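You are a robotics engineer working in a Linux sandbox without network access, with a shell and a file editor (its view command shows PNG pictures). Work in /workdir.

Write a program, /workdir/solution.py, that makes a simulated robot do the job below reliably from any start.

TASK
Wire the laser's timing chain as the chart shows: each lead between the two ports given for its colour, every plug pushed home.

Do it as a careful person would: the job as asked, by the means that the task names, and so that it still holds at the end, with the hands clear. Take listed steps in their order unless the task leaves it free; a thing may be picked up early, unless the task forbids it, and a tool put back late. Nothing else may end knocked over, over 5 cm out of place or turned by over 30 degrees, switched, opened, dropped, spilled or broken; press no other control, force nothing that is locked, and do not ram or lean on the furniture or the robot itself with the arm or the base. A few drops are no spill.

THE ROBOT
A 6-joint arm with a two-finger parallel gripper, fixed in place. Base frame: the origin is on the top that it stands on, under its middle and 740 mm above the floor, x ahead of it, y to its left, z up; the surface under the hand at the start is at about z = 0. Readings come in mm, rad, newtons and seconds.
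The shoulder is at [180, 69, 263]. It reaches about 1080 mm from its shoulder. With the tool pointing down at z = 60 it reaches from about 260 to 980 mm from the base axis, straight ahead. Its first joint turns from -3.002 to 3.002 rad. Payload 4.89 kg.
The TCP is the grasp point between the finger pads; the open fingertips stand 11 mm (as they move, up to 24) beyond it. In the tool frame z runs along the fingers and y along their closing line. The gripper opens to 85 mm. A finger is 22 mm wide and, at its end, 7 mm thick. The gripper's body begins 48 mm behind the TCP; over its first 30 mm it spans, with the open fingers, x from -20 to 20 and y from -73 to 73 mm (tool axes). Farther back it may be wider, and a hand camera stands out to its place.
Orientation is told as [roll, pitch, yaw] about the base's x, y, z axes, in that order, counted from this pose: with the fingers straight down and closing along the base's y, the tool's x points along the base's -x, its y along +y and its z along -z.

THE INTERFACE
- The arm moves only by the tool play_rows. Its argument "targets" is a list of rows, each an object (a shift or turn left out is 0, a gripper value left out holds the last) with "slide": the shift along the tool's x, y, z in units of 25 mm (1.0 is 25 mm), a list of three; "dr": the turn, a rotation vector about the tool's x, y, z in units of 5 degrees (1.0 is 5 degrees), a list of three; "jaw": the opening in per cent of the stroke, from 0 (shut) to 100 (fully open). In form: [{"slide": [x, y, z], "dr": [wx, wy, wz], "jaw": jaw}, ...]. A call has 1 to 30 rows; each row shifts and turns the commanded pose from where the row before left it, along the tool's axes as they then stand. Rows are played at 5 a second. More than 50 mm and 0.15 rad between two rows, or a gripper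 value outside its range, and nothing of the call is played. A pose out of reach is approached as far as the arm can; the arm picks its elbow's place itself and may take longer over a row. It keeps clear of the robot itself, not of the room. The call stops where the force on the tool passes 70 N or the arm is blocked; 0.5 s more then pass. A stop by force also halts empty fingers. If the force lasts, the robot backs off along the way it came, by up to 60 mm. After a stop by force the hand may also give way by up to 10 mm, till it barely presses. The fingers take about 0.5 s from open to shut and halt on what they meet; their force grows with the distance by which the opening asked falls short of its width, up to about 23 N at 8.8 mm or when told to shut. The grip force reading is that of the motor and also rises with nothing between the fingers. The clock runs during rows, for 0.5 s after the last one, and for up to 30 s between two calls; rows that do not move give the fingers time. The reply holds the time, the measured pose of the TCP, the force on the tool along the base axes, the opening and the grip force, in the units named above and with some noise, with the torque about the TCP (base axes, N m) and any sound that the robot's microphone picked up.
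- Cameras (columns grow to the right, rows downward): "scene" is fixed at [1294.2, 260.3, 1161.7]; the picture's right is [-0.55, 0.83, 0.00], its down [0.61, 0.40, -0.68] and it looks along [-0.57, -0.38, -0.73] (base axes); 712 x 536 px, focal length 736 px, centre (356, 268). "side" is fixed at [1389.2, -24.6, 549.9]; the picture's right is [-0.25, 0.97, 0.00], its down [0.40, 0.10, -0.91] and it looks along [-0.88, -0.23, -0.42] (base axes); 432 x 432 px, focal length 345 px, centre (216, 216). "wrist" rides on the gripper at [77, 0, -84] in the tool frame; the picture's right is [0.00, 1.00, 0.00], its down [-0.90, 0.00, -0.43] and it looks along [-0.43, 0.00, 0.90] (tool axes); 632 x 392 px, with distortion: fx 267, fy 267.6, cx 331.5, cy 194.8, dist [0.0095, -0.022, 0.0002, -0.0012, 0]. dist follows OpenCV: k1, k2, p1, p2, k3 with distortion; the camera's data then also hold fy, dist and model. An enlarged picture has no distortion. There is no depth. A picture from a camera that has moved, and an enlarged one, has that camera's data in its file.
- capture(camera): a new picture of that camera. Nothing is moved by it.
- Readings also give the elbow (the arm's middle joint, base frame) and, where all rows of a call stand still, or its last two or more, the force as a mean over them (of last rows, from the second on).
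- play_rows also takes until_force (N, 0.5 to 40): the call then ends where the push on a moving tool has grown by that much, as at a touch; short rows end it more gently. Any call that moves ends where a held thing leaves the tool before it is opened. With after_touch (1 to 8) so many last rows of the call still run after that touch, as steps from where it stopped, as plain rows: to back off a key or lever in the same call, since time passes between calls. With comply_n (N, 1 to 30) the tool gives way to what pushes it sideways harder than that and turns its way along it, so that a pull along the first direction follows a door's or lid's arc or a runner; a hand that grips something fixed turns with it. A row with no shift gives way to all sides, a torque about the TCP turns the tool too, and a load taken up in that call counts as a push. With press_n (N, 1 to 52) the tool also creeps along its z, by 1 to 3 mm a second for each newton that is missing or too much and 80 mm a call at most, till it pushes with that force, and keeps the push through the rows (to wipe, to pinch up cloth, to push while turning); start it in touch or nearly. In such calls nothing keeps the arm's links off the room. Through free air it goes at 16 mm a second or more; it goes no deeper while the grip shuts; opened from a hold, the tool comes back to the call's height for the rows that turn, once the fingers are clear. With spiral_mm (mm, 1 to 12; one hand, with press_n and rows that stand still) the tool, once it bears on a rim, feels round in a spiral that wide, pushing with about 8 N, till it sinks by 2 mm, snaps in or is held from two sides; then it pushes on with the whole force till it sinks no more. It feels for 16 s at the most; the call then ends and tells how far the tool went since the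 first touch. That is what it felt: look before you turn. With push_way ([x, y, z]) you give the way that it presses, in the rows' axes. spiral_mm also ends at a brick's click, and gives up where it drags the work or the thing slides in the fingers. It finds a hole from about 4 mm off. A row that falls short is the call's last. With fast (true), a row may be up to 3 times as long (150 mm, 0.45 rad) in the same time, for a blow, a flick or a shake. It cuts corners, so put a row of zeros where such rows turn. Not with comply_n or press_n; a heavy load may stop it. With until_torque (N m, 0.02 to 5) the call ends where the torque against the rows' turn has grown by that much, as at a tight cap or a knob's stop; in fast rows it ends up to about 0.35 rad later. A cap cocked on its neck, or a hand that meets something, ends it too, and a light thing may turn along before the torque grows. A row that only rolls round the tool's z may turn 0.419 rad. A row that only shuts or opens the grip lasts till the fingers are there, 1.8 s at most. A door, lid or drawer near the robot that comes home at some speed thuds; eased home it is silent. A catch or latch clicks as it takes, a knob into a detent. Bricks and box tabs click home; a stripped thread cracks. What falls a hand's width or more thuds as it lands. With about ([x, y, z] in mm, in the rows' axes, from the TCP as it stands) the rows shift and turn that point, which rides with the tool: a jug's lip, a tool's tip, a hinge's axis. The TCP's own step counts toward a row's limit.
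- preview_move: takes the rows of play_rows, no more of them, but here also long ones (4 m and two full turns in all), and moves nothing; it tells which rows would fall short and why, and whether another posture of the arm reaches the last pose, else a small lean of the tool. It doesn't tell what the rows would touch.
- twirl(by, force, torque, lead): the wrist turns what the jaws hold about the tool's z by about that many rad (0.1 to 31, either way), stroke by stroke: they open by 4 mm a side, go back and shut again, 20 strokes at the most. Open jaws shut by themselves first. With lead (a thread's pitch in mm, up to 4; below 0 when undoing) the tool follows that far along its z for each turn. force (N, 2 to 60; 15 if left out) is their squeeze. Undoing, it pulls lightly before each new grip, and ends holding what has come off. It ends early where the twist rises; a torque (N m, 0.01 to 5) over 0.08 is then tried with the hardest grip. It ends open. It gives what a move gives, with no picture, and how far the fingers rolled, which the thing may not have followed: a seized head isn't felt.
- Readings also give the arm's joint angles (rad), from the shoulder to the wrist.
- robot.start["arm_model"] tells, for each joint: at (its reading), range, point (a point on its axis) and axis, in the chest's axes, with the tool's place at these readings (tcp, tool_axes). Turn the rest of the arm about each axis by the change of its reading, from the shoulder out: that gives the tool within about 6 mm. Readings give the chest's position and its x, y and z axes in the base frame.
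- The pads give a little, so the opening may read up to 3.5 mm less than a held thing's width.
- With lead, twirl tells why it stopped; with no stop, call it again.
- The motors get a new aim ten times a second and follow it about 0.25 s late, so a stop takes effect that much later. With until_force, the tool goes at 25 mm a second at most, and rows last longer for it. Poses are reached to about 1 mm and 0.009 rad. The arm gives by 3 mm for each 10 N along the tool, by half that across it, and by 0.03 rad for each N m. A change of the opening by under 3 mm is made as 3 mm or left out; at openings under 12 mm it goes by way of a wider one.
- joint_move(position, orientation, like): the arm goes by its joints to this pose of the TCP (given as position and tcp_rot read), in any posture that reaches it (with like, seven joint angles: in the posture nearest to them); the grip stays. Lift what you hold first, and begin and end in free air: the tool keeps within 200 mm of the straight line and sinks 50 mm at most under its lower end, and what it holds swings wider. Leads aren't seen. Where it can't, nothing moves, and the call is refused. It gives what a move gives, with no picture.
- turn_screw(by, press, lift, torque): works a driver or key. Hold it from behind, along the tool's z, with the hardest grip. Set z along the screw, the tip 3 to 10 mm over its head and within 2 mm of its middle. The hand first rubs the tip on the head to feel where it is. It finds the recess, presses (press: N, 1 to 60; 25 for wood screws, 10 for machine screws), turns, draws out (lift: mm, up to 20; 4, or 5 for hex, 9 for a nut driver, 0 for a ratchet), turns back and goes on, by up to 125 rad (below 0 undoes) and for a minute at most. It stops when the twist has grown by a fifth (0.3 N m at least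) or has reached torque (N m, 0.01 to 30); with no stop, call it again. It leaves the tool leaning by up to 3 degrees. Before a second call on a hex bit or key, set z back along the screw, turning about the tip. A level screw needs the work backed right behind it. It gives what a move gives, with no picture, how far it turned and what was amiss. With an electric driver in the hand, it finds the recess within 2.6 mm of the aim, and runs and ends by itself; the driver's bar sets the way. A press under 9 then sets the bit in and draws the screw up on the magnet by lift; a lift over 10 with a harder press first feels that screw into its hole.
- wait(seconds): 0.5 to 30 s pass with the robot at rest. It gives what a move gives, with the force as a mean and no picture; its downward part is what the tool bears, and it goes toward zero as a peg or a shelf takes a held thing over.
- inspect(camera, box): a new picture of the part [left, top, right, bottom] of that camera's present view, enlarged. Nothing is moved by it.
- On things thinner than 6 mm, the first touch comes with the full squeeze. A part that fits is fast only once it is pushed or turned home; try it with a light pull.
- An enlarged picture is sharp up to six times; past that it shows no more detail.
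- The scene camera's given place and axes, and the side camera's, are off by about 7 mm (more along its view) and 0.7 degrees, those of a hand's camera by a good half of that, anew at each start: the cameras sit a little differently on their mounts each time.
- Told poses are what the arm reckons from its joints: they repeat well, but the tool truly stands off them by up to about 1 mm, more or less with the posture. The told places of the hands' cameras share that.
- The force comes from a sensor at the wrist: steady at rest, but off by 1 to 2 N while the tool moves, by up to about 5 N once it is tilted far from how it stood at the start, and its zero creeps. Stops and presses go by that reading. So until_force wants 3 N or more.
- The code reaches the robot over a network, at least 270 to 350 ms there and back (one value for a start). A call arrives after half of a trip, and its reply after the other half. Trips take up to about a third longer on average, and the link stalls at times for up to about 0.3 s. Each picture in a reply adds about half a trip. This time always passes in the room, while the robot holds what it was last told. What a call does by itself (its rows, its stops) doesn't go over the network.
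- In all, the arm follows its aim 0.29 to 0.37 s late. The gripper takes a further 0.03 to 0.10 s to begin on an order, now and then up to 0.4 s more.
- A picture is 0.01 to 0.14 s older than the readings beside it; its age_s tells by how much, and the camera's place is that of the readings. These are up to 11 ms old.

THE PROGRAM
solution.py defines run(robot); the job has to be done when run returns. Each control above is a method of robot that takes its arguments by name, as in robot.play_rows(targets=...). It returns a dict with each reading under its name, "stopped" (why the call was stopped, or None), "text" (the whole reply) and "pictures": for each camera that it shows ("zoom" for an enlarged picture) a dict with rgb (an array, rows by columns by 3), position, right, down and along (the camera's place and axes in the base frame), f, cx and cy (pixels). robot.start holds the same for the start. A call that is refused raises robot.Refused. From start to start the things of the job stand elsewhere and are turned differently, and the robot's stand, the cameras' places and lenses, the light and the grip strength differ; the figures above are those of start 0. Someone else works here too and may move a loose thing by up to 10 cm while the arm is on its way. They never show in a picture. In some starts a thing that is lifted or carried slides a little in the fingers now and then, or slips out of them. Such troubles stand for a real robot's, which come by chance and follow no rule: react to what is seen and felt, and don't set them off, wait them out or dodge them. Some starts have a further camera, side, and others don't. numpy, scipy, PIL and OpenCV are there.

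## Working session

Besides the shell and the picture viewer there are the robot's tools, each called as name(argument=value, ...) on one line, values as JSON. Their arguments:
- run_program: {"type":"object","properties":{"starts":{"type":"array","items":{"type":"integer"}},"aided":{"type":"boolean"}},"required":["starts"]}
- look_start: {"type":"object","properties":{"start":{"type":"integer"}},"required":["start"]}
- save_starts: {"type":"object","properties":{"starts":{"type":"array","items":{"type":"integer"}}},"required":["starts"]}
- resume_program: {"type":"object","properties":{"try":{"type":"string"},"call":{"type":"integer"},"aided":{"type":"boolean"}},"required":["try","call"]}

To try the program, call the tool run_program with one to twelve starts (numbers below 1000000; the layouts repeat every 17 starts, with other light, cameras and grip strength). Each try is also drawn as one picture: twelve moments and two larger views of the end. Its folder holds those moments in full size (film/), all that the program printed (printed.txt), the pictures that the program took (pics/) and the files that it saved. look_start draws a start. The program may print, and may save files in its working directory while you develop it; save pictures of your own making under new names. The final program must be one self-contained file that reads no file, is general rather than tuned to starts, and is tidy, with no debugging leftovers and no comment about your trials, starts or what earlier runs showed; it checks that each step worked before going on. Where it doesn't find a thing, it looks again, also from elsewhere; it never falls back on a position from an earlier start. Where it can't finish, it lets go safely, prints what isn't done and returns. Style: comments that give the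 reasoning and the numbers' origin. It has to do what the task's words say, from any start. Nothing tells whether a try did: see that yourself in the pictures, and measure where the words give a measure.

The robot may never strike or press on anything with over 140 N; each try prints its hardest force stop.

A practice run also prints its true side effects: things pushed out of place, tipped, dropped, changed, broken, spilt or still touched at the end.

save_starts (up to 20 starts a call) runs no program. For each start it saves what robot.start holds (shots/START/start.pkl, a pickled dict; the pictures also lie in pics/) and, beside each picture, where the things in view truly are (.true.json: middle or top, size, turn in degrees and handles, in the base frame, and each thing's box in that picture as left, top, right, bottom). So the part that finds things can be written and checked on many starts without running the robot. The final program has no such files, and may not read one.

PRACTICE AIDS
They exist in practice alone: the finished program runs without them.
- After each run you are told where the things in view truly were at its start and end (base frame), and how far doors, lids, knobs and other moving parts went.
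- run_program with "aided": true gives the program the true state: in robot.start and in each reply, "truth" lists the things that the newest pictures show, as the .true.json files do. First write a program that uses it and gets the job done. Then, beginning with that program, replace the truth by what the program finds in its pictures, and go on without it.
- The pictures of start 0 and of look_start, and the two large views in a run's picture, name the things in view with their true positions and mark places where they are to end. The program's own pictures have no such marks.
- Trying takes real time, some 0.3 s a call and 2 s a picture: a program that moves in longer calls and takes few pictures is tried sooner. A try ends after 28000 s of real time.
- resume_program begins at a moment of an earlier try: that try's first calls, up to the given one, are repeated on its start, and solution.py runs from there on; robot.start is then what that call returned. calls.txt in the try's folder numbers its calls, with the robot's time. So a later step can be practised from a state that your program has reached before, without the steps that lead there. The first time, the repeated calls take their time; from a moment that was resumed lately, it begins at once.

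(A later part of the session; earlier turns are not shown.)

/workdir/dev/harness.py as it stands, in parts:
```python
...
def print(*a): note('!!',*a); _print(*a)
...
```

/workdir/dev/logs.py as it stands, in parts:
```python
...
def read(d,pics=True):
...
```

run_program(starts=[5119,5121,5124,5117], aided=true)

```text
start 5119: the program ran to its end; ended at 1259 s after 700 calls; force stops 0; side effects: none; picture: runs/048_start5119/film.png
truly, at the start (base frame, mm): green lead middle [699.0, 75.0, 3.0]; green plug middle [556.0, 2.0, 7.0], turned -45.0 degrees; green plug middle [581.0, -33.0, 7.0], turned 114.0 degrees; white lead middle [254.0, -31.0, 3.0]; white plug middle [414.0, -33.0, 7.0], turned 90.0 degrees; white plug middle [407.0, -76.0, 7.0], turned -108.0 degrees; red lead middle [648.0, -178.0, 3.0]; red plug middle [490.0, -152.0, 7.0], turned -82.0 degrees; red plug middle [489.0, -195.0, 7.0], turned 78.0 degrees; orange lead middle [167.0, -181.0, 3.0]; orange plug middle [320.0, -132.0, 7.0], turned 109.0 degrees; orange plug middle [327.0, -175.0, 7.0], turned -89.0 degrees; yellow lead middle [726.0, -287.0, 3.0]; yellow plug middle [576.0, -256.0, 7.0], turned -103.0 degrees; yellow plug middle [563.0, -297.0, 7.0], turned 69.0 degrees; blue lead middle [192.0, -314.0, 3.0]
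truly, at the end (base frame, mm): green lead middle [472.0, -247.0, 30.0]; green plug middle [320.0, -338.0, 40.0], turned 180.0 degrees; green plug middle [495.0, -338.0, 40.0], turned 21.0 degrees; white lead middle [256.0, -239.0, 14.0]; white plug middle [105.0, -338.0, 40.0], turned 0.0 degrees; white plug middle [405.0, -338.0, 40.0], turned 29.0 degrees; red lead middle [668.0, -199.0, 16.0]; red plug middle [765.0, -338.0, 39.0], turned 143.0 degrees; red plug middle [585.0, -338.0, 40.0], turned 68.0 degrees; orange lead middle [209.0, -189.0, 15.0]; orange plug middle [160.0, -338.0, 40.0], turned 3.0 degrees; orange plug middle [260.0, -338.0, 40.0], turned 165.0 degrees; yellow lead middle [635.0, -204.0, 14.0]; yellow plug middle [705.0, -338.0, 40.0], turned 124.0 degrees; yellow plug middle [540.0, -338.0, 39.0], turned 6.0 degrees; blue lead middle [249.0, -263.0, 14.0]
orange lead to MONITOR: the lead is caught
All twelve plugs are home.
real 852 s, cpu 87 s

start 5121: the program ran to its end; ended at 1331 s after 745 calls; force stops 0; side effects: none; picture: runs/048_start5121/film.png
truly, at the start (base frame, mm): green lead middle [505.0, -556.0, 3.0]; green plug middle [432.0, -413.0, 7.0], turned -135.0 degrees; green plug middle [397.0, -438.0, 7.0], turned 24.0 degrees; white lead middle [198.0, -111.0, 3.0]; white plug middle [288.0, -243.0, 7.0], turned 36.0 degrees; white plug middle [250.0, -262.0, 7.0], turned -162.0 degrees; red lead middle [297.0, -598.0, 3.0]; red plug middle [241.0, -444.0, 6.0], turned 26.0 degrees; red plug middle [205.0, -471.0, 6.0], turned 26.0 degrees; orange lead middle [111.0, -240.0, 3.0]; orange plug middle [232.0, -345.0, 7.0], turned 50.0 degrees; orange plug middle [199.0, -374.0, 7.0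], turned -148.0 degrees; yellow lead middle [325.0, -775.0, 3.0]; yellow plug middle [309.0, -615.0, 7.0], turned 7.0 degrees; yellow plug middle [266.0, -626.0, 7.0], turned -133.0 degrees; blue lead middle [-44.0, -316.0, 3.0]
truly, at the end (base frame, mm): green lead middle [193.0, -473.0, 16.0]; green plug middle [58.0, -465.0, 40.0], turned 133.0 degrees; green plug middle [182.0, -589.0, 40.0], turned -4.0 degrees; white lead middle [80.0, -348.0, 21.0]; white plug middle [-94.0, -314.0, 40.0], turned -45.0 degrees; white plug middle [118.0, -526.0, 40.0], turned -36.0 degrees; red lead middle [407.0, -698.0, 16.0]; red plug middle [373.0, -780.0, 40.0], turned 135.0 degrees; red plug middle [245.0, -653.0, 40.0], turned 132.0 degrees; orange lead middle [85.0, -281.0, 15.0]; orange plug middle [-55.0, -352.0, 40.0], turned -45.0 degrees; orange plug middle [16.0, -423.0, 40.0], turned -40.0 degrees; yellow lead middle [330.0, -714.0, 9.0]; yellow plug middle [330.0, -738.0, 40.0], turned -43.0 degrees; yellow plug middle [213.0, -621.0, 40.0], turned 135.0 degrees; blue lead middle [21.0, -363.0, 25.0]
blue lead to D: the plug has slid out of line in the fingers
white lead to E: the fingers came down on something
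All twelve plugs are home.
real 971 s, cpu 106 s

start 5124: the program ran to its end; ended at 1744 s after 977 calls; force stops 0; side effects: none; picture: runs/048_start5124/film.png
truly, at the start (base frame, mm): green lead middle [838.0, -11.0, 3.0]; green plug middle [681.0, 18.0, 7.0], turned -82.0 degrees; green plug middle [679.0, -25.0, 7.0], turned 77.0 degrees; white lead middle [245.0, -24.0, 3.0]; white plug middle [386.0, 59.0, 7.0], turned -79.0 degrees; white plug middle [396.0, 17.0, 7.0], turned 107.0 degrees; red lead middle [622.0, -248.0, 3.0]; red plug middle [468.0, -211.0, 7.0], turned 78.0 degrees; red plug middle [459.0, -253.0, 7.0], turned 34.0 degrees; orange lead middle [317.0, -2.0, 4.0]; orange plug middle [471.0, -51.0, 6.0], turned -113.0 degrees; orange plug middle [449.0, -89.0, 7.0], turned -112.0 degrees; yellow lead middle [815.0, -228.0, 3.0]; yellow plug middle [658.0, -193.0, 7.0], turned -53.0 degrees; yellow plug middle [656.0, -246.0, 7.0], turned 114.0 degrees; blue lead middle [236.0, -205.0, 3.0]
truly, at the end (base frame, mm): green lead middle [442.0, -152.0, 27.0]; green plug middle [370.0, -288.0, 39.0], turned 144.0 degrees; green plug middle [545.0, -288.0, 40.0], turned 16.0 degrees; white lead middle [299.0, -188.0, 20.0]; white plug middle [154.0, -255.0, 40.0], turned -11.0 degrees; white plug middle [455.0, -288.0, 40.0], turned 147.0 degrees; red lead middle [743.0, -248.0, 20.0]; red plug middle [815.0, -288.0, 40.0], turned -18.0 degrees; red plug middle [635.0, -288.0, 40.0], turned 0.0 degrees; orange lead middle [258.0, -173.0, 20.0]; orange plug middle [208.0, -266.0, 40.0], turned 163.0 degrees; orange plug middle [310.0, -288.0, 40.0], turned 180.0 degrees; yellow lead middle [742.0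, -199.0, 15.0]; yellow plug middle [755.0, -288.0, 39.0], turned 152.0 degrees; yellow plug middle [590.0, -288.0, 40.0], turned 7.0 degrees; blue lead middle [275.0, -203.0, 23.0]
blue lead to TRIG: the plug doesn't go into the port
orange lead to CH 1: the lead is caught
All twelve plugs are home.
real 1221 s, cpu 134 s

start 5117: the program ran to its end; ended at 1208 s after 675 calls; force stops 0; side effects: none; picture: runs/048_start5117/film.png
truly, at the start (base frame, mm): green lead middle [746.0, -208.0, 3.0]; green plug middle [610.0, -123.0, 6.0], turned 63.0 degrees; green plug middle [592.0, -162.0, 6.0], turned 65.0 degrees; white lead middle [364.0, -169.0, 3.0]; white plug middle [476.0, -55.0, 7.0], turned -65.0 degrees; white plug middle [502.0, -89.0, 7.0], turned -130.0 degrees; red lead middle [726.0, -263.0, 3.0]; red plug middle [571.0, -246.0, 6.0], turned -93.0 degrees; red plug middle [564.0, -275.0, 6.0], turned -90.0 degrees; orange lead middle [276.0, -120.0, 4.0]; orange plug middle [424.0, -187.0, 7.0], turned 25.0 degrees; orange plug middle [396.0, -225.0, 7.0], turned -118.0 degrees; yellow lead middle [782.0, -323.0, 3.0]; yellow plug middle [622.0, -331.0, 7.0], turned 93.0 degrees; yellow plug middle [630.0, -373.0, 7.0], turned 59.0 degrees; blue lead middle [194.0, -388.0, 3.0]
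truly, at the end (base frame, mm): green lead middle [521.0, -329.0, 18.0]; green plug middle [370.0, -438.0, 40.0], turned 179.0 degrees; green plug middle [545.0, -438.0, 40.0], turned 177.0 degrees; white lead middle [298.0, -341.0, 22.0]; white plug middle [155.0, -438.0, 40.0], turned 163.0 degrees; white plug middle [455.0, -438.0, 40.0], turned 166.0 degrees; red lead middle [692.0, -308.0, 19.0]; red plug middle [820.0, -421.0, 40.0], turned 12.0 degrees; red plug middle [635.0, -438.0, 40.0], turned 2.0 degrees; orange lead middle [249.0, -290.0, 16.0]; orange plug middle [210.0, -438.0, 40.0], turned 2.0 degrees; orange plug middle [310.0, -438.0, 39.0], turned 156.0 degrees; yellow lead middle [680.0, -298.0, 16.0]; yellow plug middle [761.0, -423.0, 40.0], turned 90.0 degrees; yellow plug middle [590.0, -438.0, 40.0], turned 17.0 degrees; blue lead middle [280.0, -401.0, 16.0]
All twelve plugs are home.
real 792 s, cpu 74 s
```

```bash
cd /workdir/dev; for r in $(ls ../runs | grep ^048); do f=$(find ../runs/$r -name notes.txt); echo "== $r"; sed -n '/FORCED/,$p' $f | grep -E "FORCED|push|  out|slid" | sed -E 's/^\[[0-9]+\] +//; s/\[[^]]*\]$//' | awk '/^FORCED/{printf "\n%s", $0; next} /^push/{printf " | push %s %s", $2, $(NF); next} /^out/{printf " o=%s", $NF; next} {printf " %s", $0}'; echo; done
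```

```text
== 048_start5117

FORCED LAMP o=-0.3 | push True -9.1/17 o=0.3
FORCED Q-SWITCH o=-0.1 | push True -8.8/16 o=-0.0
FORCED A o=-0.1 | push True -7.7/15 o=0.1
FORCED B o=0.1 | push True -8.2/16 o=-0.5
FORCED C o=-0.1 | push True -7.9/15 o=-0.5
FORCED D o=0.1 | push True -8.4/16 o=-0.2
FORCED E o=-0.1 | push True -7.6/16 o=-0.0
FORCED GATE o=-0.1 | push True -7.8/16 o=-0.8
FORCED MONITOR o=0.3 | push True -7.5/16 o=0.6
FORCED CH 1 o=-0.3 | push True -7.3/16 o=-0.4
FORCED CH 2 o=-0.0 | push True -7.7/17 o=-0.1
FORCED TRIG o=-0.4 | push True -7.5/16 o=-0.7 o=-0.2 o=-0.2 o=-0.3 o=0.1 o=-0.1 o=0.0 o=0.1 o=-0.3 o=0.4 o=-0.3 o=-0.0 o=-0.2
== 048_start5119

FORCED LAMP o=0.1 | push True -7.5/16 o=0.8
FORCED Q-SWITCH o=0.0 | push True -7.8/15 o=0.0
FORCED A o=0.4 | push True -8.3/17 o=0.2
FORCED B o=0.5 | push True -7.4/17 o=-0.2
FORCED C o=0.2 | push True -8.2/17 o=-0.1
FORCED D o=0.2 | push True -8.5/17 o=-0.4
FORCED E o=0.1 | push True -7.6/18 o=0.1
FORCED GATE o=-0.2 | push True -7.9/17 o=-0.9
FORCED MONITOR o=-0.1 | push True -8.5/16 o=-0.6
FORCED CH 1 o=0.0 | push True -8.1/17 o=0.1
FORCED CH 2 o=-0.1 | push True -8.1/15 o=-0.2
FORCED TRIG o=-0.1 o=-0.1 o=0.4 o=-0.2 o=0.3 o=0.4 o=0.1 o=0.1 o=0.2 o=-0.3 o=-0.1 o=0.0 o=-0.1 o=-0.2
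== 048_start5121

FORCED LAMP o=-0.6 | push True -7.8/15 o=-0.5
FORCED Q-SWITCH o=-0.5 | push True -7.9/16 o=-0.6
FORCED A o=-0.1 | push True -7.6/17 o=0.1
FORCED B o=-0.2 | push True -8.5/16 o=-0.6
FORCED C o=0.2 | push True -7.3/18 o=0.1
FORCED D o=-0.2 | push True -8.1/16 o=-0.4
FORCED E o=-0.3 | push True -7.7/18 o=-0.4
FORCED GATE o=-0.3 | push True -8.3/17 o=-0.4
FORCED MONITOR o=-0.1 | push True -8.1/16 o=0.2
FORCED CH 1 o=-0.1 | push True -7.3/17 o=-1.1
FORCED CH 2 o=-0.1 o=-0.0
FORCED TRIG o=-0.1 o=-0.1 o=-0.5 o=-0.3 o=-0.1 o=-0.2 o=0.0 o=-0.2 o=-0.2 o=-0.1 o=-0.1 o=-0.3 o=-0.0 o=-0.1
== 048_start5124

FORCED LAMP o=-0.7 | push True -8.1/17 o=-1.7
FORCED Q-SWITCH o=0.2 | push True -8.7/16 o=0.1
FORCED A o=-0.2 | push True -7.9/16 o=-1.0
FORCED B o=0.0 | push True -8.6/18 o=-0.6
FORCED C o=0.3 | push True -8.5/16 o=-0.3
FORCED D o=0.0 | push True -7.9/16 o=-0.5
FORCED E o=-0.0 | push True -7.7/17 o=-0.0
FORCED GATE o=0.5 | push True -7.8/16 o=0.6
FORCED MONITOR o=0.1 | push True -8.4/16 o=0.2
FORCED CH 1 o=-0.2 | push True -7.5/15 o=-0.9
FORCED CH 2 o=-0.1 o=-0.0
FORCED TRIG o=2.1 o=2.0 o=2.0 o=-0.6 o=0.1 o=-0.3 o=-0.0 o=0.1 o=-0.1 o=0.0 o=0.3 o=-0.0 o=-0.2 o=0.1 o=2.1 o=1.8
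```

```bash
cd /workdir/dev; f=$(find ../runs/048_start5124 -name notes.txt); grep -n "costs" $f; awk '/== blue TRIG/{p=1} /== (white|red|green|orange|yellow)/{p=0} p' $f | cut -c1-260; grep -E "(sits|out) TRIG" $f | cut -c1-160; cat t63.py t60.py
```

```text
2:[36] costs {'TRIG': 12.5, 'CH 2': 5.0, 'MONITOR': 1.0, 'CH 1': 2.0} {'CH 2': {'TRIG'}, 'CH 1': {'TRIG', 'CH 2'}}
[229] == blue TRIG [12. 80.] 39 0.97 
[233]   measured [ 555.5 -224.9    5.7] 0.5 2 [1.   1.   0.96 1.   0.96 0.86 1.  ]
[235]   laying [10. 82. 25.] to [ 66. 186.  27.] 28 skew 0 r 6.5 set()
[244] == blue TRIG [ 68. 185.] 69 0.98 
[248]   measured [ 612.2 -119.4    5.7] 0.2 2 [0.95 1.   0.96 0.96 1.   0.93 1.  ]
[250]   laying [ 66. 186.  25.] to [ 52. 355.  27.] 40 skew 0 r 6.5 set()
[259] == blue TRIG [ 55. 355.] 111 0.98 
[263]   measured [600.5  50.1   5. ] 0.9 2 [1.   1.   1.   0.96 0.81 0.93 1.  ]
[264]   hold Hold(tilt=17, back=32.5, sink=2.4) 0 0
[274]   held [ 0.7 -0.5 -0.4] 2.3 0.46 12.8 33.8
[274]   ports []
[275]   start [ 1.6  0.7 -0.5] [1.3 1.  0. ] -3.3 [2.  2.1] None False
[279]   push False 0.9/0 -0.6/2 -0.6/8 -0.8/12 [ 1. 12.  1.]
[282]   held [-0.   0.   0.1] -0.2 0.44 12.8 34.3
[283]   start [1.3 1.1 0.2] [1.3 1.  0. ] -3.0 [1.7 1.7] None False
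[287]   push False 1.1/0 -0.1/3 -0.1/8 -0.1/12 [ 1. 12.  2.]
[290]   held [ 0.5  0.  -0. ] -0.4 0.42 12.8 33.9
[291]   start [1.  0.6 2.8] [1.3 1.  0. ] -2.5 [2.2 2.4] None False
[296]   push False 0.7/0 -0.4/3 -0.3/7 -0.3/12 -0.6/15 [ 1. 15.  1.]
[299]   held [-0.   0.   0.6] -1.1 0.46 12.8 34.0
[300]   start [ 1.7  0.5 -2.5] [1.3 1.  0. ] -1.7 [0.9 1.1] None False
[305]   push False 0.6/0 0.0/4 0.0/7 0.0/11 -0.4/14 [ 2. 14.  1.]
[308]   held [0.3 0.  0.5] -1.5 0.48 12.8 33.7
[309]   start [ 3.5  1.2 -0.5] [1.3 1.  0. ] 0.0 [2.1 1.1] None False
[314]   push False 1.3/0 -0.6/1 -0.7/4 -0.8/11 -0.9/13 [ 0. 13.  2.]
[317]   held [-0.   0.1  0.4] -0.7 0.49 12.8 33.5
[318]   start [-0.3  0.4  0.3] [1.3 1.  0. ] 0.0 [0.1 0.1] None False
[330]   push False 0.5/0 -0.6/-0 -1.4/3 -2.3/5 -3.8/7 -4.1/9 -4.4/12 -4.6/16 -4.6/20 -4.9/21 -5.4/26 -5.7/29 [ 1. 29.  5.]
[333]   held [-0.3  0.1 -2.1] 3.7 0.44 12.8 34.2
[339]   sits TRIG [0. 0. 0.] [0. 0. 0. 0. 0. 0. 0.]
[342]   sits TRIG [0.  2.5 0. ] [0.   0.   0.   0.   0.   0.   0.14]
[342] !! blue lead to TRIG: the plug doesn't go into the port
[348] == blue TRIG [-201.  130.] -12 0.95 
[352]   measured [ 343.1 -174.9    5.7] 0.4 2 [1.   0.95 1.   1.   0.77 0.93 1.  ]
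[353]   hold Hold(tilt=17, back=32.5, sink=2.4) 0 0
[360]   held [ 0.  -0.4 -1.2] 2.3 0.45 12.8 33.5
[360]   ports []
[361]   start [ 1.3  1.1 -0.3] [1.3 1.  0. ] -3.3 [1.7 1.4] None False
[366]   push False 1.2/0 -0.2/0 -0.5/8 -0.5/10 -0.5/13 [-0. 13.  4.]
[369]   held [ 0.3  0.  -0.2] -0.1 0.46 12.8 33.8
[370]   start [1.5 0.9 0.8] [1.3 1.  0. ] -3.3 [1.8 1.7] None False
[380]   push True 0.9/0 -0.3/2 -0.4/8 -2.4/9 -3.0/7 -4.7/9 -5.2/11 -5.5/12 -6.2/15 -6.4/17 [ 1. 17.  3.]
[386]   sits TRIG [0.1 1.5 0.7] [1.   0.   0.15 0.5  0.31 0.14 0.71]
[388]   sits TRIG [ 1.1  2.1 -0.1] [0.55 0.45 1.   0.   0.   0.   0.  ]
[388]   out TRIG 2.0
[390]   sits D [ 0.2 -0.5 -0. ] [1.   1.   1.   1.   1.   0.86 1.  ]
[390]   out D -0.2
[339]   sits TRIG [0. 0. 0.] [0. 0. 0. 0. 0. 0. 0.]
[342]   sits TRIG [0.  2.5 0. ] [0.   0.   0.   0.   0.   0.   0.14]
[386]   sits TRIG [0.1 1.5 0.7] [1.   0.   0.15 0.5  0.31 0.14 0.71]
[388]   sits TRIG [ 1.1  2.1 -0.1] [0.55 0.45 1.   0.   0.   0.   0.  ]
[388]   out TRIG 2.0
[710]   sits TRIG [1.2 1.9 1.1] [0.55 0.45 1.   0.   0.08 0.   0.  ]
[710]   out TRIG 2.2
[713]   sits TRIG [0.7 1.7 0.9] [0.73 0.64 1.   0.   0.   0.29 0.  ]
[713]   out TRIG 2.1
[714]   sits TRIG [0.6 1.9 0.9] [0.73 0.73 1.   0.   0.08 0.   0.  ]
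[714]   out TRIG 2.2
[757]   sits TRIG [ 1.1  1.8 -0.1] [0.55 0.36 1.   0.   0.   0.   0.  ]
[757]   out TRIG 2.1
[760]   sits TRIG [0.9 2.  0.2] [0.73 0.73 1.   0.   0.08 0.   0.  ]
[760]   out TRIG 2.0
[761]   sits TRIG [ 0.5  2.1 -0.2] [0.73 0.73 1.   0.   0.   0.   0.  ]
[761]   out TRIG 1.9
[786]   sits TRIG [ 1.2  1.7 -0. ] [0.55 0.45 1.   0.   0.   0.   0.  ]
[786]   out TRIG 2.1
[940]   sits TRIG [ 1.   1.6 -0.1] [0.55 0.45 1.   0.   0.   0.   0.  ]
[940]   out TRIG 2.1
[943]   sits TRIG [ 0.4  1.9 -0.1] [0.73 0.64 1.   0.   0.   0.   0.  ]
[943]   out TRIG 2.0
[944]   sits TRIG [0.6 1.9 0.3] [0.73 0.73 1.   0.   0.   0.   0.  ]
[944]   out TRIG 2.0
[971]   sits TRIG [1.1 1.9 0.3] [0.55 0.45 1.   0.   0.   0.   0.  ]
[971]   out TRIG 2.1
[976]   sits TRIG [ 0.   1.9 -0.1] [1.   1.   1.   0.5  0.92 1.   0.  ]
[976]   out TRIG 1.8
import sys,glob,os,cv2,json,numpy as np
def last(r): return sorted(glob.glob(f'../runs/{r}/pics/*_zoom.png'),key=lambda f:int(os.path.basename(f).split('_')[0]))
r=sys.argv[1]; n=int(sys.argv[2]); tiles=[]
for f in last(r)[-n:]:
    t=cv2.resize(cv2.imread(f),(310,192),interpolation=cv2.INTER_AREA)
    cv2.putText(t,r[-4:]+' '+os.path.basename(f)[:3],(3,14),0,0.5,(0,255,255),1); tiles.append(t)
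while len(tiles)%4: tiles.append(0*tiles[0])
cv2.imwrite('m1.png',np.vstack([np.hstack(tiles[i:i+4]) for i in range(0,len(tiles),4)]))
import sys,glob,os,cv2,numpy as np
runs=sys.argv[1:]
tiles=[]
for r in runs:
    fs=sorted(glob.glob(f'../runs/{r}/pics/*_zoom.png'),key=lambda f:int(os.path.basename(f).split('_')[0]))[-16:]
    got=[]
    for f in fs[::-1]:
        im=cv2.imread(f); h,w=im.shape[:2]
        c=im[int(h*.42):int(h*.58),int(w*.44):int(w*.56)].astype(float)
        b=((c[...,0]+12)/(c[...,2]+12)>1.9).mean()
        if b>0.2: got.append((f,im))
    for f,im in got[:2][::-1]:
        h,w=im.shape[:2]
        t=cv2.resize(im,(310,192),interpolation=cv2.INTER_AREA)
        cv2.putText(t,r[-4:]+' '+os.path.basename(f)[:3],(3,14),0,0.5,(0,255,255),1)
        tiles.append(t)
    print(r,len(got))
while len(tiles)%4: tiles.append(0*tiles[0])
cv2.imwrite('m1.png',np.vstack([np.hstack(tiles[i:i+4]) for i in range(0,len(tiles),4)]))
```

```bash
cd /workdir/dev; ls ../runs/048_start5124/pics | tail -8; python3 - <<'EOF'
import glob,os,cv2,numpy as np
r='048_start5124'
fs=sorted(glob.glob(f'../runs/{r}/pics/*_zoom.png'),key=lambda f:int(os.path.basename(f).split('_')[0]))
ims=[cv2.imread(f) for f in fs[-3:]]
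r='047_start5107'
fs=sorted(glob.glob(f'../runs/{r}/pics/*_zoom.png'),key=lambda f:int(os.path.basename(f).split('_')[0]))
ims+= [cv2.imread(fs[-1])]
ims=[cv2.resize(i,(632,392)) for i in ims]
cv2.imwrite('m1.png',np.vstack([np.hstack(ims[:2]),np.hstack(ims[2:])]))
EOF
for r in 047_start5107 047_start5104 048_start5121; do f=$(find ../runs/$r -name notes.txt); echo $r; awk '/== blue TRIG/{p=1} /== (white|red|green|orange|yellow)/{p=0} p' $f | grep -E "push|out TRIG"| cut -c1-200; done; grep -h "push True" $(find ../runs/047_start5101 -name notes.txt) | cut -c1-200
```

```text
983_zoom.json
983_zoom.png
994_zoom.json
994_zoom.png
997_zoom.json
997_zoom.png
998_zoom.json
998_zoom.png
047_start5107
[265]   push True 1.2/0 -1.4/-0 -1.9/2 -3.4/5 -4.5/7 -5.1/9 -6.0/12 -6.3/14 -9.2/9 -10.7/10 -10.7/12 -10.8/15 -10.9/19 [-0. 19.  3.]
[272]   out TRIG 0.0
047_start5104
[335]   push True 3.7/0 2.3/-0 0.2/-0 -1.1/1 -2.5/4 -3.4/6 -4.6/7 -5.6/9 -5.9/12 -6.5/15 -9.0/9 -10.0/9 -10.5/13 -10.5/13 -10.5/18 [ 1. 18.  4.]
[339]   out TRIG -1.2
048_start5121
[356]   push True 3.5/0 2.0/-0 -0.2/0 -1.0/3 -2.1/5 -3.2/7 -4.1/10 -4.6/12 -5.1/14 -7.9/10 -9.3/9 -9.4/14 -9.4/15 [-1. 15.  7.]
[360]   out TRIG -2.5
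[61]   push True 3.2/0 1.4/0 0.3/-0 -1.2/2 -2.2/4 -3.0/5 -3.9/7 -4.3/9 -5.0/11 -5.7/13 -6.0/14 -9.6/10 -10.1/10 -10.1/12 -10.1/15 [-1. 15.  1.]
[94]   push True 2.6/0 1.2/0 -0.6/-0 -2.0/3 -2.6/5 -3.3/7 -4.2/7 -4.6/9 -5.4/12 -5.6/12 -6.1/15 -9.8/9 -10.1/12 -10.1/13 -10.1/15 -10.1/16 [-3. 16.  3.]
[130]   push True 2.6/0 0.9/-0 -1.1/0 -2.0/2 -2.8/3 -4.0/6 -5.2/7 -5.6/9 -6.2/12 -6.5/13 -6.9/15 -10.4/9 -10.9/11 -11.0/13 -11.0/15 [-3. 15.  4.]
[163]   push True 2.7/0 1.2/-0 -0.3/0 -1.6/1 -2.6/4 -3.5/6 -5.0/7 -5.5/9 -6.2/11 -6.5/13 -9.1/9 -10.1/9 -10.6/11 -10.5/14 -10.6/17 [-3. 17.  3.]
[200]   push True 3.0/0 0.7/-0 -0.3/0 -1.3/3 -2.4/4 -3.1/7 -4.3/8 -4.5/9 -5.0/11 -5.6/13 -5.8/14 -9.4/9 -9.9/10 -9.9/11 -10.0/14 -10.1/17 [-3. 17.  1.]
[232]   push True 3.7/0 1.3/-0 -0.2/-0 -0.8/3 -1.8/3 -3.0/5 -4.0/7 -4.6/9 -4.9/11 -5.5/13 -6.0/15 -9.9/9 -9.9/11 -9.9/14 -10.0/17 [-4. 17.  2.]
[267]   push True 3.6/0 1.3/0 -0.1/0 -1.9/1 -2.5/3 -3.6/5 -4.0/8 -5.3/9 -5.5/10 -6.3/13 -6.7/15 -9.7/9 -10.8/11 -10.8/14 -10.8/14 -10.8/17 [-3. 17.  2.]
[302]   push True 3.7/0 1.3/0 0.1/1 -0.6/3 -1.9/5 -2.7/7 -3.8/8 -4.3/10 -4.9/12 -5.4/14 -8.3/12 -9.5/10 -9.5/12 -9.6/16 [-4. 16.  4.]
[336]   push True 3.5/0 1.1/0 -0.4/1 -1.0/2 -2.4/4 -3.3/6 -3.7/8 -4.7/9 -5.4/11 -5.5/12 -6.1/14 -9.4/10 -10.3/11 -10.4/13 -10.4/16 [-2. 16.  0.]
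[368]   push True 2.7/0 1.3/0 -0.9/0 -1.3/3 -2.9/4 -3.9/8 -4.9/8 -5.1/9 -5.7/11 -6.0/12 -6.5/14 -6.9/15 -10.5/9 -10.8/12 -10.9/16 [-3. 16.  3.]
[402]   push True 3.2/0 1.2/-0 0.2/0 -1.2/2 -2.2/4 -3.3/6 -3.8/8 -4.6/10 -4.9/11 -5.4/13 -8.3/9 -9.3/9 -9.4/11 -9.5/14 -9.5/17 [-5. 17.  2.]
[436]   push True 3.6/0 2.0/-0 -0.0/-0 -1.3/1 -2.2/3 -3.4/6 -4.5/7 -5.0/9 -5.3/11 -5.7/12 -6.3/15 -10.2/9 -10.2/10 -10.2/14 -10.2/17 [-3. 17.  4.]
```

View /workdir/dev/m1.png

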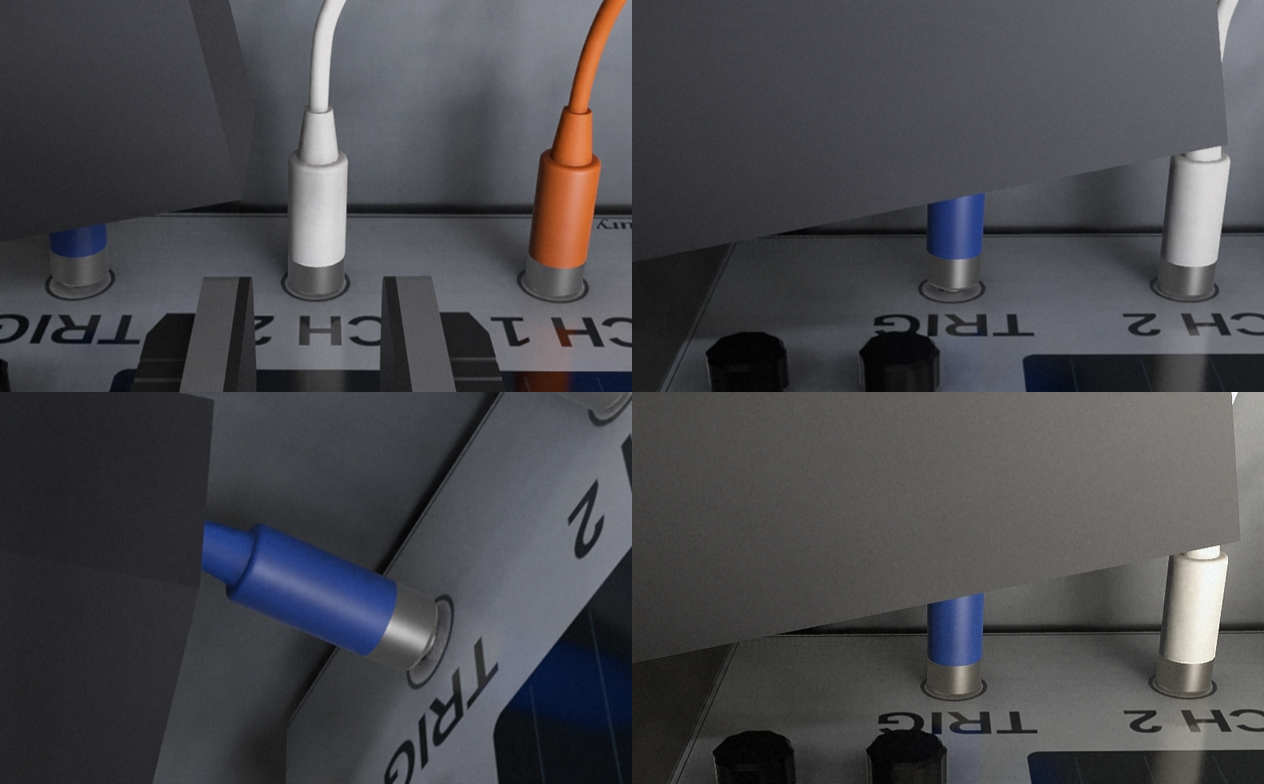

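```bash
cd /workdir/dev; cat > t70.py <<'EOF'
import glob,re,numpy as np
tot=0; hard=0
for f in sorted(glob.glob('../runs/0[234]*/**/notes.txt',recursive=True)):
    lines=open(f).read().split('\n'); forced=False
    for i,l in enumerate(lines):
        if 'FORCED' in l: forced=True
        if forced or ' push ' not in l: continue
        p=np.array([[float(a),float(b)] for a,b in re.findall(r'(-?\d+\.\d)/(-?\d+)',l)])
        if len(p)<2 or p[0,0]<-2: continue
        ok='True' in l
        d,F=p.T
        k=np.argmax(F>3.5) if (F>3.5).any() else None
        h=k is not None and F[k]-F[k-1]>4
        snap=any(F[j]>=11 and F[j]-F[j+1]>=1.5 and d[j]-d[j+1]>1.5 for j in range(len(d)-1))
        tot+=ok
        if ok and (not snap or h):
            nxt=next((x for x in lines[i+1:i+8] if 'sits' in x),'')
            print(f.split('/')[2],'HARD' if h else '    ','snap' if snap else 'NONE',' '.join(f'{a:.1f}/{b:.0f}' for a,b in p),'|',re.sub(r'.*sits','',nxt)[:26])
print(tot)
EOF
python3 t70.py | cut -c1-230
```

```text
021_start11      NONE 3.5/0 2.0/-0 -0.4/-0 -1.6/1 -2.5/3 -3.4/6 -4.5/7 -5.1/9 -5.8/12 -9.2/11 -10.5/11 -10.5/14 |  Q-SWITCH [-0.2 -0.2  1.1]
021_start5      NONE 3.5/0 1.8/-0 0.2/0 -1.0/3 -2.1/6 -3.2/7 -3.9/10 -4.7/13 -7.9/13 -9.2/10 -9.2/14 |  GATE [ 0.5 -0.3  0.5] [1.
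021_start6      NONE 2.7/0 1.5/0 -0.2/0 -1.4/3 -2.3/4 -2.7/8 -3.8/8 -4.9/11 -5.2/13 -8.5/12 -9.9/11 -10.1/16 |  A [ 0.7 -0.7  0.5] [1.   
021_start8      NONE 3.6/0 1.6/0 0.1/0 -1.7/2 -2.5/4 -3.6/6 -4.7/8 -5.2/10 -6.1/14 -8.8/13 -10.2/10 -10.3/14 |  B [ 0.2 -0.7  0.5] [1.   
021_start8      NONE 2.6/0 1.0/0 -0.8/1 -1.4/3 -2.2/4 -2.9/7 -4.2/9 -4.7/11 -5.2/13 -9.1/12 -9.8/11 -9.8/15 |  Q-SWITCH [0.1 0.9 1.5] [1
023_start2      NONE 3.6/0 1.9/-0 -0.6/0 -1.5/2 -2.4/4 -3.1/6 -4.0/7 -4.8/11 -5.3/12 -8.4/12 -9.6/10 -9.7/15 |  Q-SWITCH [ 0.8 -1.   0.8]
023_start4      NONE 2.6/0 0.6/0 -0.6/2 -1.7/4 -2.6/7 -3.8/9 -4.4/12 -7.3/11 -8.7/9 -9.1/14 -9.2/18 |  CH 2 [1.5 0.7 0.5] [0.91 
024_start0      NONE 2.8/0 1.4/0 -0.8/1 -1.4/2 -2.6/4 -3.6/6 -4.7/8 -5.5/11 -5.9/13 -9.1/13 -10.5/10 -10.7/15 |  TRIG [ 0.3 -0.8 -0.1] [1.
024_start0      NONE 3.3/0 1.4/-0 -0.4/0 -0.9/2 -2.2/5 -3.4/6 -3.8/9 -4.7/11 -7.8/13 -9.0/9 -9.6/12 -9.7/15 |  CH 1 [ 0.8 -0.3  0. ] [1.
024_start0      NONE 3.0/0 1.4/0 -0.6/1 -1.3/2 -2.4/5 -3.0/7 -4.2/9 -5.2/12 -5.5/13 -9.2/12 -10.0/12 -10.1/14 -10.6/18 |  LAMP [ 0.7 -0.4  1. ] [1.
024_start1      NONE 2.9/0 1.4/0 -0.4/0 -1.4/2 -2.4/4 -3.2/6 -4.1/7 -5.1/11 -5.4/12 -8.6/13 -10.1/9 -10.3/12 -10.7/18 |  A [ 0.3 -0.3  0.4] [1.   
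024_start3      NONE 3.3/0 1.6/-0 -0.1/-0 -1.8/2 -2.6/3 -3.6/6 -4.7/9 -5.8/12 -8.1/12 -9.6/9 -10.1/12 -10.1/16 |  GATE [ 0.3 -0.8  0.6] [0.
024_start6      NONE 2.3/0 1.2/-0 -0.6/2 -1.3/3 -2.3/6 -3.5/7 -4.1/10 -4.9/13 -8.0/13 -9.5/9 -9.5/13 -9.7/17 |  A [ 0.5 -0.4  0.7] [1.   
024_start7      NONE 3.2/0 1.9/-0 -0.1/-0 -1.7/1 -2.8/3 -3.7/6 -4.8/7 -5.5/11 -5.9/12 -9.5/13 -10.5/10 -10.5/14 |  B [-0.1 -0.6  0.2] [1.   
024_start9      NONE 2.7/0 1.3/0 -0.5/0 -1.7/2 -2.5/4 -3.7/6 -5.0/8 -5.4/10 -6.2/13 -9.2/12 -10.5/11 -10.6/15 |  MONITOR [0.2 0.2 1.5] [1.
025_start10 HARD NONE 3.0/0 1.7/-0 -0.5/-0 -1.6/-0 -1.8/5 -3.4/4 -4.8/7 -5.5/9 -6.2/11 -6.6/15 -7.0/19 -7.6/22 |  MONITOR [0.7 5.3 1.7] [1.
025_start13      NONE 2.9/0 1.6/0 -0.2/0 -1.6/2 -2.3/4 -3.0/6 -4.5/8 -4.9/10 -5.7/13 -9.1/13 -10.4/11 -10.6/16 |  C [0.3 0.3 0.5] [1.   1. 
025_start15      NONE 3.6/0 1.7/-0 0.5/1 -0.9/3 -1.9/6 -2.5/7 -3.9/9 -4.5/12 -7.9/11 -9.0/10 -9.0/14 -9.1/17 |  MONITOR [ 1.2 -0.   1.2] 
027_start173      NONE 3.5/0 1.8/0 -0.4/0 -1.1/3 -1.8/4 -2.8/7 -3.8/8 -4.7/11 -5.3/13 -8.4/14 -9.4/10 -9.4/15 |  LAMP [-0.6 -1.1  0.4] [0.
027_start176      NONE 3.2/0 1.0/0 -0.4/0 -1.4/2 -2.5/4 -2.9/6 -4.2/8 -5.1/10 -5.4/13 -8.7/12 -9.9/10 -9.9/14 -10.1/20 |  D [ 0.2 -0.8  0.1] [1.   
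027_start176      NONE 2.4/0 1.0/0 -0.5/3 -1.1/4 -1.9/6 -3.1/7 -3.6/11 -4.4/13 -7.6/12 -8.7/10 -8.8/15 |  GATE [ 0.8 -0.2  0.5] [1.
027_start178      NONE 3.0/0 1.7/0 0.7/4 -1.1/4 -1.8/6 -2.0/9 -3.7/10 -4.6/13 -5.0/15 |  B [0.2 4.2 0.9] [0.64 1. 
027_start180      NONE 3.5/0 1.6/0 0.3/1 -1.0/4 -1.5/5 -2.7/7 -3.6/10 -4.2/12 -7.5/11 -8.8/10 -8.8/16 |  MONITOR [0.2 0.7 1.3] [1.
027_start181      NONE 2.5/0 1.3/0 -0.5/0 -2.0/2 -2.5/3 -3.6/6 -4.6/7 -5.3/10 -5.9/12 -9.2/11 -10.4/11 -10.4/15 |  B [-0.  -1.2  0.2] [1.   
028_start340      NONE 2.4/0 0.4/-0 -0.7/1 -1.9/4 -2.3/5 -3.5/6 -4.3/10 -4.8/12 -8.1/11 -9.6/9 -9.7/13 -9.7/18 |  TRIG [ 0.3 -0.6  0.5] [1.
028_start341      NONE 3.2/0 1.8/-0 -0.2/-0 -1.3/1 -2.4/4 -3.2/5 -4.0/7 -5.0/8 -5.3/10 -6.0/12 -9.8/11 -10.4/9 -10.5/14 -11.4/17 -12.3/19 -12.7/22 |  LAMP [ 0.4 -0.3  0.8] [1.
028_start345      NONE 3.7/0 1.9/-0 0.4/-0 -0.2/2 -1.8/4 -2.6/5 -4.1/8 -4.6/11 -7.6/10 -9.2/9 -9.6/11 -9.6/16 |  CH 1 [ 0.5 -0.2  0.2] [1.
028_start345      NONE 3.2/0 1.5/0 -0.2/0 -1.6/1 -2.0/4 -3.2/6 -4.8/8 -5.2/11 -5.5/12 -9.1/12 -10.2/10 -10.3/16 |  A [ 0.2 -0.1  0.1] [1.   
028_start349      NONE 2.4/0 1.0/0 -0.6/0 -2.4/1 -3.1/3 -4.2/5 -5.3/7 -5.8/8 -6.7/11 -9.6/10 -11.2/9 -11.4/13 -11.5/17 |  C [ 0.  -0.7  0.3] [1.   
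029_start353      NONE 2.5/0 0.6/1 -0.4/2 -1.2/5 -1.8/6 -3.0/8 -4.1/11 -4.5/13 -7.6/13 -8.7/11 -8.8/16 |  LAMP [-0.   1.2  1.8] [1.
029_start363      NONE 3.1/0 1.9/0 0.1/0 -1.3/3 -2.1/4 -3.0/7 -4.0/9 -4.7/11 -5.3/14 -5.9/18 -9.8/18 -9.9/15 |  E [-0.1  1.4  1.6] [1.   
030_start378      NONE 2.9/0 1.1/-0 0.0/1 -1.4/3 -2.2/4 -2.9/6 -3.9/8 -4.4/10 -5.1/13 -8.5/12 -9.6/10 -9.6/15 |  Q-SWITCH [ 0.8 -0.6  1. ]
030_start378      NONE 3.5/0 1.3/0 -0.3/0 -1.6/2 -2.5/4 -3.0/5 -4.2/8 -4.8/10 -5.3/12 -8.8/11 -10.3/9 -10.3/13 -10.3/19 |  D [ 0.3 -0.6  0. ] [1.   
030_start412      NONE 2.3/0 1.4/0 -0.9/1 -2.3/3 -3.0/6 -4.2/8 -4.9/10 -5.7/14 -8.4/13 -9.7/10 -10.4/15 |  TRIG [ 0.7  0.2 -0. ] [1.
030_start412      NONE 3.2/0 1.3/0 0.1/0 -2.3/0 -3.4/2 -4.5/4 -5.5/7 -6.4/8 -7.4/12 -10.2/11 -11.7/10 -11.8/15 |  CH 1 [ 0.3 -1.2 -0.7] [1.
034_start24 HARD snap 4.5/0 2.2/0 0.7/0 -1.5/1 -1.7/6 -3.0/5 -4.1/7 -4.7/9 -5.1/12 -6.2/16 -9.8/9 -9.9/13 -9.9/19 |  D [0.1 0.1 0.5] [1.   1. 
034_start41      NONE 3.0/0 1.5/-0 -0.5/0 -1.6/2 -2.2/4 -3.4/7 -4.5/8 -5.1/11 -5.5/13 -9.3/14 -10.7/9 -10.9/12 -11.1/17 |  GATE [ 0.4 -0.8  0.5] [1.
035_start1008      NONE 2.9/0 1.6/-0 -0.4/0 -1.2/2 -2.2/4 -3.0/5 -4.1/7 -4.8/10 -5.8/13 -9.5/12 -10.2/10 -10.4/14 -10.7/18 |  A [ 0.6 -1.   0.6] [1.   
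035_start53      NONE 3.0/0 1.5/-0 -0.8/0 -1.9/2 -3.0/4 -3.6/6 -4.8/8 -5.5/10 -6.2/13 -9.4/12 -10.5/12 -10.6/14 |  Q-SWITCH [ 0.5 -0.8  0.9]
035_start58      NONE 3.2/0 1.1/0 -0.2/0 -1.6/2 -2.5/5 -3.5/7 -4.7/9 -5.2/11 -8.1/12 -9.6/10 -9.6/14 |  C [ 0.3 -0.6  0.1] [0.91 
035_start70      NONE 3.1/0 1.0/-0 -0.1/-0 -1.4/2 -1.7/3 -3.2/5 -4.4/7 -4.8/9 -5.6/12 -9.3/12 -10.5/10 -10.5/15 |  A [ 0.2 -0.6  0.3] [1.   
035_start72      NONE 2.0/0 0.6/0 -0.8/2 -2.0/3 -2.8/5 -4.4/7 -5.1/11 -7.9/11 -9.4/9 -10.1/12 -10.2/20 |  TRIG [ 0.9 -1.4  0.5] [1.
035_start72      NONE 2.4/0 0.9/-0 -0.3/1 -1.7/3 -2.5/4 -4.1/7 -4.7/9 -5.4/12 -8.3/11 -9.9/10 -9.9/15 |  CH 1 [ 0.7 -0.8  0.4] [1.
035_start75 HARD snap 0.7/0 0.3/2 0.3/7 -2.3/6 -3.5/7 -4.3/11 -5.0/14 -8.5/10 -9.3/13 -9.4/16 |  TRIG [0.9 0.7 0.8] [1.   
036_start39      NONE 2.9/0 1.3/0 -0.2/0 -1.8/2 -3.1/3 -4.1/5 -4.7/9 -6.0/11 -6.7/13 -9.7/13 -11.2/10 -11.3/14 -11.4/17 |  D [ 0.1 -1.1 -0. ] [1.   
036_start53      NONE 2.4/0 1.0/0 -0.4/0 -1.6/2 -2.8/4 -3.7/6 -4.7/8 -5.6/11 -6.0/12 -9.3/13 -10.7/10 -10.6/14 -11.0/19 |  LAMP [ 0.3 -0.6  0.9] [1.
036_start55      NONE 3.1/0 1.2/0 0.0/2 -0.9/4 -1.6/6 -3.0/9 -3.6/12 -4.2/14 -7.8/13 -8.6/11 -8.7/16 |  B [-0.1  0.2  0.1] [1.   
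036_start55      NONE 3.2/0 1.7/0 -0.1/2 -1.0/4 -1.7/6 -3.2/8 -3.9/11 -4.3/13 -7.5/14 -9.0/10 -9.0/14 -9.3/19 |  A [0.1 0.1 0.1] [1.   1. 
036_start58      NONE 3.0/0 0.7/-0 -0.1/1 -1.1/3 -1.8/5 -2.9/7 -3.9/10 -4.2/12 -8.0/11 -8.8/11 -8.9/17 |  B [ 0.1 -0.4  0.4] [0.91 
036_start58      NONE 3.4/0 1.7/-0 0.1/1 -1.3/3 -2.0/5 -3.3/8 -3.8/10 -4.6/12 -7.8/11 -9.2/9 -9.2/13 -9.2/17 |  E [ 0.4 -0.5  0.6] [1.   
036_start89      NONE 3.7/0 2.0/0 -0.1/1 -0.7/3 -2.2/4 -2.7/7 -4.0/8 -4.6/10 -5.1/13 -8.6/12 -9.7/11 -9.7/14 |  B [0.2 0.  0.6] [0.82 1. 
036_start90      NONE 3.6/0 1.4/-1 0.2/-0 -1.2/0 -3.1/3 -3.8/4 -4.6/6 -5.9/7 -6.4/11 -7.0/13 -10.4/12 -11.6/11 -11.7/14 |  GATE [ 0.2 -1.2  0.1] [1.
038_start2013      NONE 3.4/0 1.2/-0 -0.3/-0 -1.6/0 -2.9/2 -4.1/5 -5.2/6 -5.8/8 -6.5/11 -9.5/10 -10.5/9 -11.5/14 -11.5/16 |  C [ 0.4 -0.4  0. ] [1.   
038_start3016      NONE 3.7/0 1.6/-0 0.4/1 -1.3/3 -2.3/5 -3.0/7 -4.1/10 -4.5/13 -7.7/13 -8.8/9 -9.3/12 -9.4/17 |  GATE [ 0.9 -0.1  0.6] [1.
040_start3010      NONE 3.2/0 1.1/1 -0.3/1 -1.2/3 -2.6/4 -3.3/8 -4.3/8 -4.8/10 -5.0/12 -5.5/14 -8.4/14 -9.4/9 -10.1/10 -10.1/13 -10.2/15 |  E [ 0.3 -0.2  0.5] [1.   
040_start3012      NONE 3.1/0 1.6/0 -0.2/1 -1.0/3 -2.3/5 -3.7/7 -4.1/9 -4.5/10 -5.0/13 -8.0/12 -8.5/10 -9.5/10 -9.5/15 -9.5/15 -9.6/19 |  D [0.3 0.2 0.5] [1.   1. 
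040_start3014      NONE 3.4/0 1.7/-0 -0.1/-1 -0.8/1 -2.1/3 -3.3/5 -4.6/7 -4.9/10 -5.1/11 -5.9/13 -8.1/13 -9.3/9 -10.0/10 -10.1/14 -10.1/14 -10.1/19 |  CH 1 [ 0.9 -0.   0.3] [1.
040_start3014      NONE 3.3/0 1.8/-0 -0.0/0 -1.2/3 -2.0/4 -3.5/7 -3.7/7 -4.4/10 -4.8/11 -5.5/13 -8.6/12 -9.1/9 -9.7/11 -9.7/13 -9.7/15 |  E [-0.1  0.6  0.8] [1.   
040_start3015      NONE 3.3/0 1.7/0 -0.1/1 -1.2/3 -2.3/5 -2.8/8 -3.6/8 -4.0/10 -4.6/11 -5.0/13 -8.1/12 -8.8/9 -9.4/10 -9.5/13 -9.5/15 -9.5/17 |  A [ 0.1 -0.3  0.6] [1.   
040_start3015      NONE 2.8/0 1.1/0 -0.0/2 -1.3/3 -2.3/5 -2.7/8 -3.7/8 -4.1/9 -4.9/12 -5.0/13 -8.4/12 -9.2/9 -9.5/11 -9.5/14 -9.5/14 -9.5/18 |  LAMP [-0.2 -0.4  1. ] [1.
040_start3022      NONE 3.1/0 1.6/-0 -0.7/0 -1.5/2 -3.3/4 -4.3/6 -4.9/9 -5.7/11 -5.9/12 -8.9/12 -9.4/9 -10.5/11 -10.5/13 -10.6/16 |  TRIG [ 0.4 -0.7  0.5] [1.
042_start4033      NONE 3.1/0 2.0/0 -0.6/-0 -1.7/-0 -3.1/4 -3.3/8 -4.7/8 -6.1/9 -6.6/10 -7.4/14 -10.2/14 -10.2/9 -11.0/9 -11.6/11 -11.6/17 |  TRIG [ 0.6 -1.   0.3] [1.
042_start4050 HARD snap 3.5/0 1.4/-1 0.5/-1 -0.9/4 -1.6/6 -3.0/8 -3.6/10 -3.9/11 -4.6/15 -7.8/8 -8.5/8 -8.6/11 -8.7/16 |  TRIG [ 1.  -0.3  0.8] [1.
045_start4024      NONE 2.9/0 1.4/-0 -0.5/1 -1.6/2 -2.5/4 -3.9/6 -4.5/9 -5.1/11 -5.2/12 -7.8/11 -8.9/9 -9.9/9 -9.8/12 -9.8/16 |  C [ 0.6 -0.5  0.5] [1.   
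045_start4026      NONE 2.9/0 1.4/0 0.2/1 -1.1/3 -2.4/5 -3.6/7 -4.1/9 -4.4/10 -5.6/12 -7.2/13 -7.4/9 -9.0/9 -9.6/10 -9.6/15 -9.6/15 |  CH 1 [0.5 0.4 0.7] [1.   
045_start4028      NONE 3.4/0 1.1/0 -0.3/-0 -1.6/2 -2.3/4 -3.3/7 -4.7/9 -5.4/11 -5.5/11 -8.1/11 -9.1/9 -9.9/9 -9.8/12 -9.9/15 |  C [ 0.4 -0.8 -0.1] [1.   
045_start4031      NONE 3.4/0 2.0/-0 -0.1/0 -2.5/0 -3.7/1 -4.3/4 -5.4/6 -6.5/7 -6.9/10 -7.8/12 -8.1/14 -10.4/14 -11.9/10 -12.3/11 -12.3/16 |  TRIG [ 0.3 -1.4 -0.4] [1.
045_start4053      NONE 4.0/0 2.9/2 2.4/6 1.9/9 1.5/12 1.3/14 0.8/16 0.7/20 0.4/22 0.2/24 -1.9/23 -3.4/23 -3.4/23 |  D [0.  6.9 1.6] [1.   1. 
047_start5102      NONE 3.3/0 1.3/-0 -0.3/-0 -1.6/2 -2.6/4 -3.2/8 -4.4/8 -4.7/9 -5.3/12 -5.7/13 -8.6/12 -9.1/9 -10.0/10 -10.1/13 -10.1/15 |  D [ 0.2 -0.6  0.3] [1.   
047_start5104      NONE 2.8/0 1.4/-0 -0.8/0 -2.1/1 -3.0/4 -4.1/5 -5.3/7 -5.6/9 -5.9/10 -6.5/12 -8.9/11 -9.7/9 -10.6/9 -10.7/12 -10.7/16 |  C [ 0.1 -0.2  0.3] [1.   
047_start5105      NONE 3.5/0 1.5/0 0.4/1 -1.3/3 -2.4/6 -3.3/7 -3.6/9 -4.6/12 -4.8/13 -5.2/15 -8.0/15 -9.2/10 -9.2/12 -9.3/16 |  TRIG [0.1 0.  0.4] [1.   
047_start5105      NONE 2.9/0 1.7/-0 -0.5/1 -1.2/2 -2.0/4 -2.9/7 -3.9/8 -4.3/9 -4.9/11 -5.3/12 -8.7/11 -9.2/9 -9.6/10 -9.6/14 -9.6/14 -9.6/18 |  A [ 0.4 -0.9  0.3] [1.   
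047_start5110      NONE 3.5/0 1.5/-0 0.8/-0 -1.0/1 -1.9/2 -3.0/4 -3.7/6 -4.7/8 -5.0/9 -5.7/11 -8.4/10 -9.8/9 -10.4/9 -10.4/13 -10.5/15 |  C [ 0.3 -0.2  0.4] [1.   
048_start5119      NONE 2.8/0 1.1/-0 0.1/1 -1.4/3 -2.3/5 -3.8/8 -4.2/9 -4.7/11 -5.2/13 -7.5/14 -8.4/9 -9.5/10 -9.5/11 -9.5/15 -9.6/18 |  CH 1 [0.6 0.  0.3] [1.   
048_start5124      NONE 3.1/0 1.9/-0 -0.0/1 -0.9/4 -2.1/5 -3.3/8 -3.7/9 -3.8/11 -4.1/12 -4.6/14 -5.0/16 -5.4/18 -5.7/19 -5.8/22 -6.9/23 -7.7/23 -8.2/23 |  LAMP [0.8 3.  0.1] [1.   
048_start5124 HARD NONE 0.9/0 -0.3/2 -0.4/8 -2.4/9 -3.0/7 -4.7/9 -5.2/11 -5.5/12 -6.2/15 -6.4/17 |  TRIG [0.1 1.5 0.7] [1.   
1433
```

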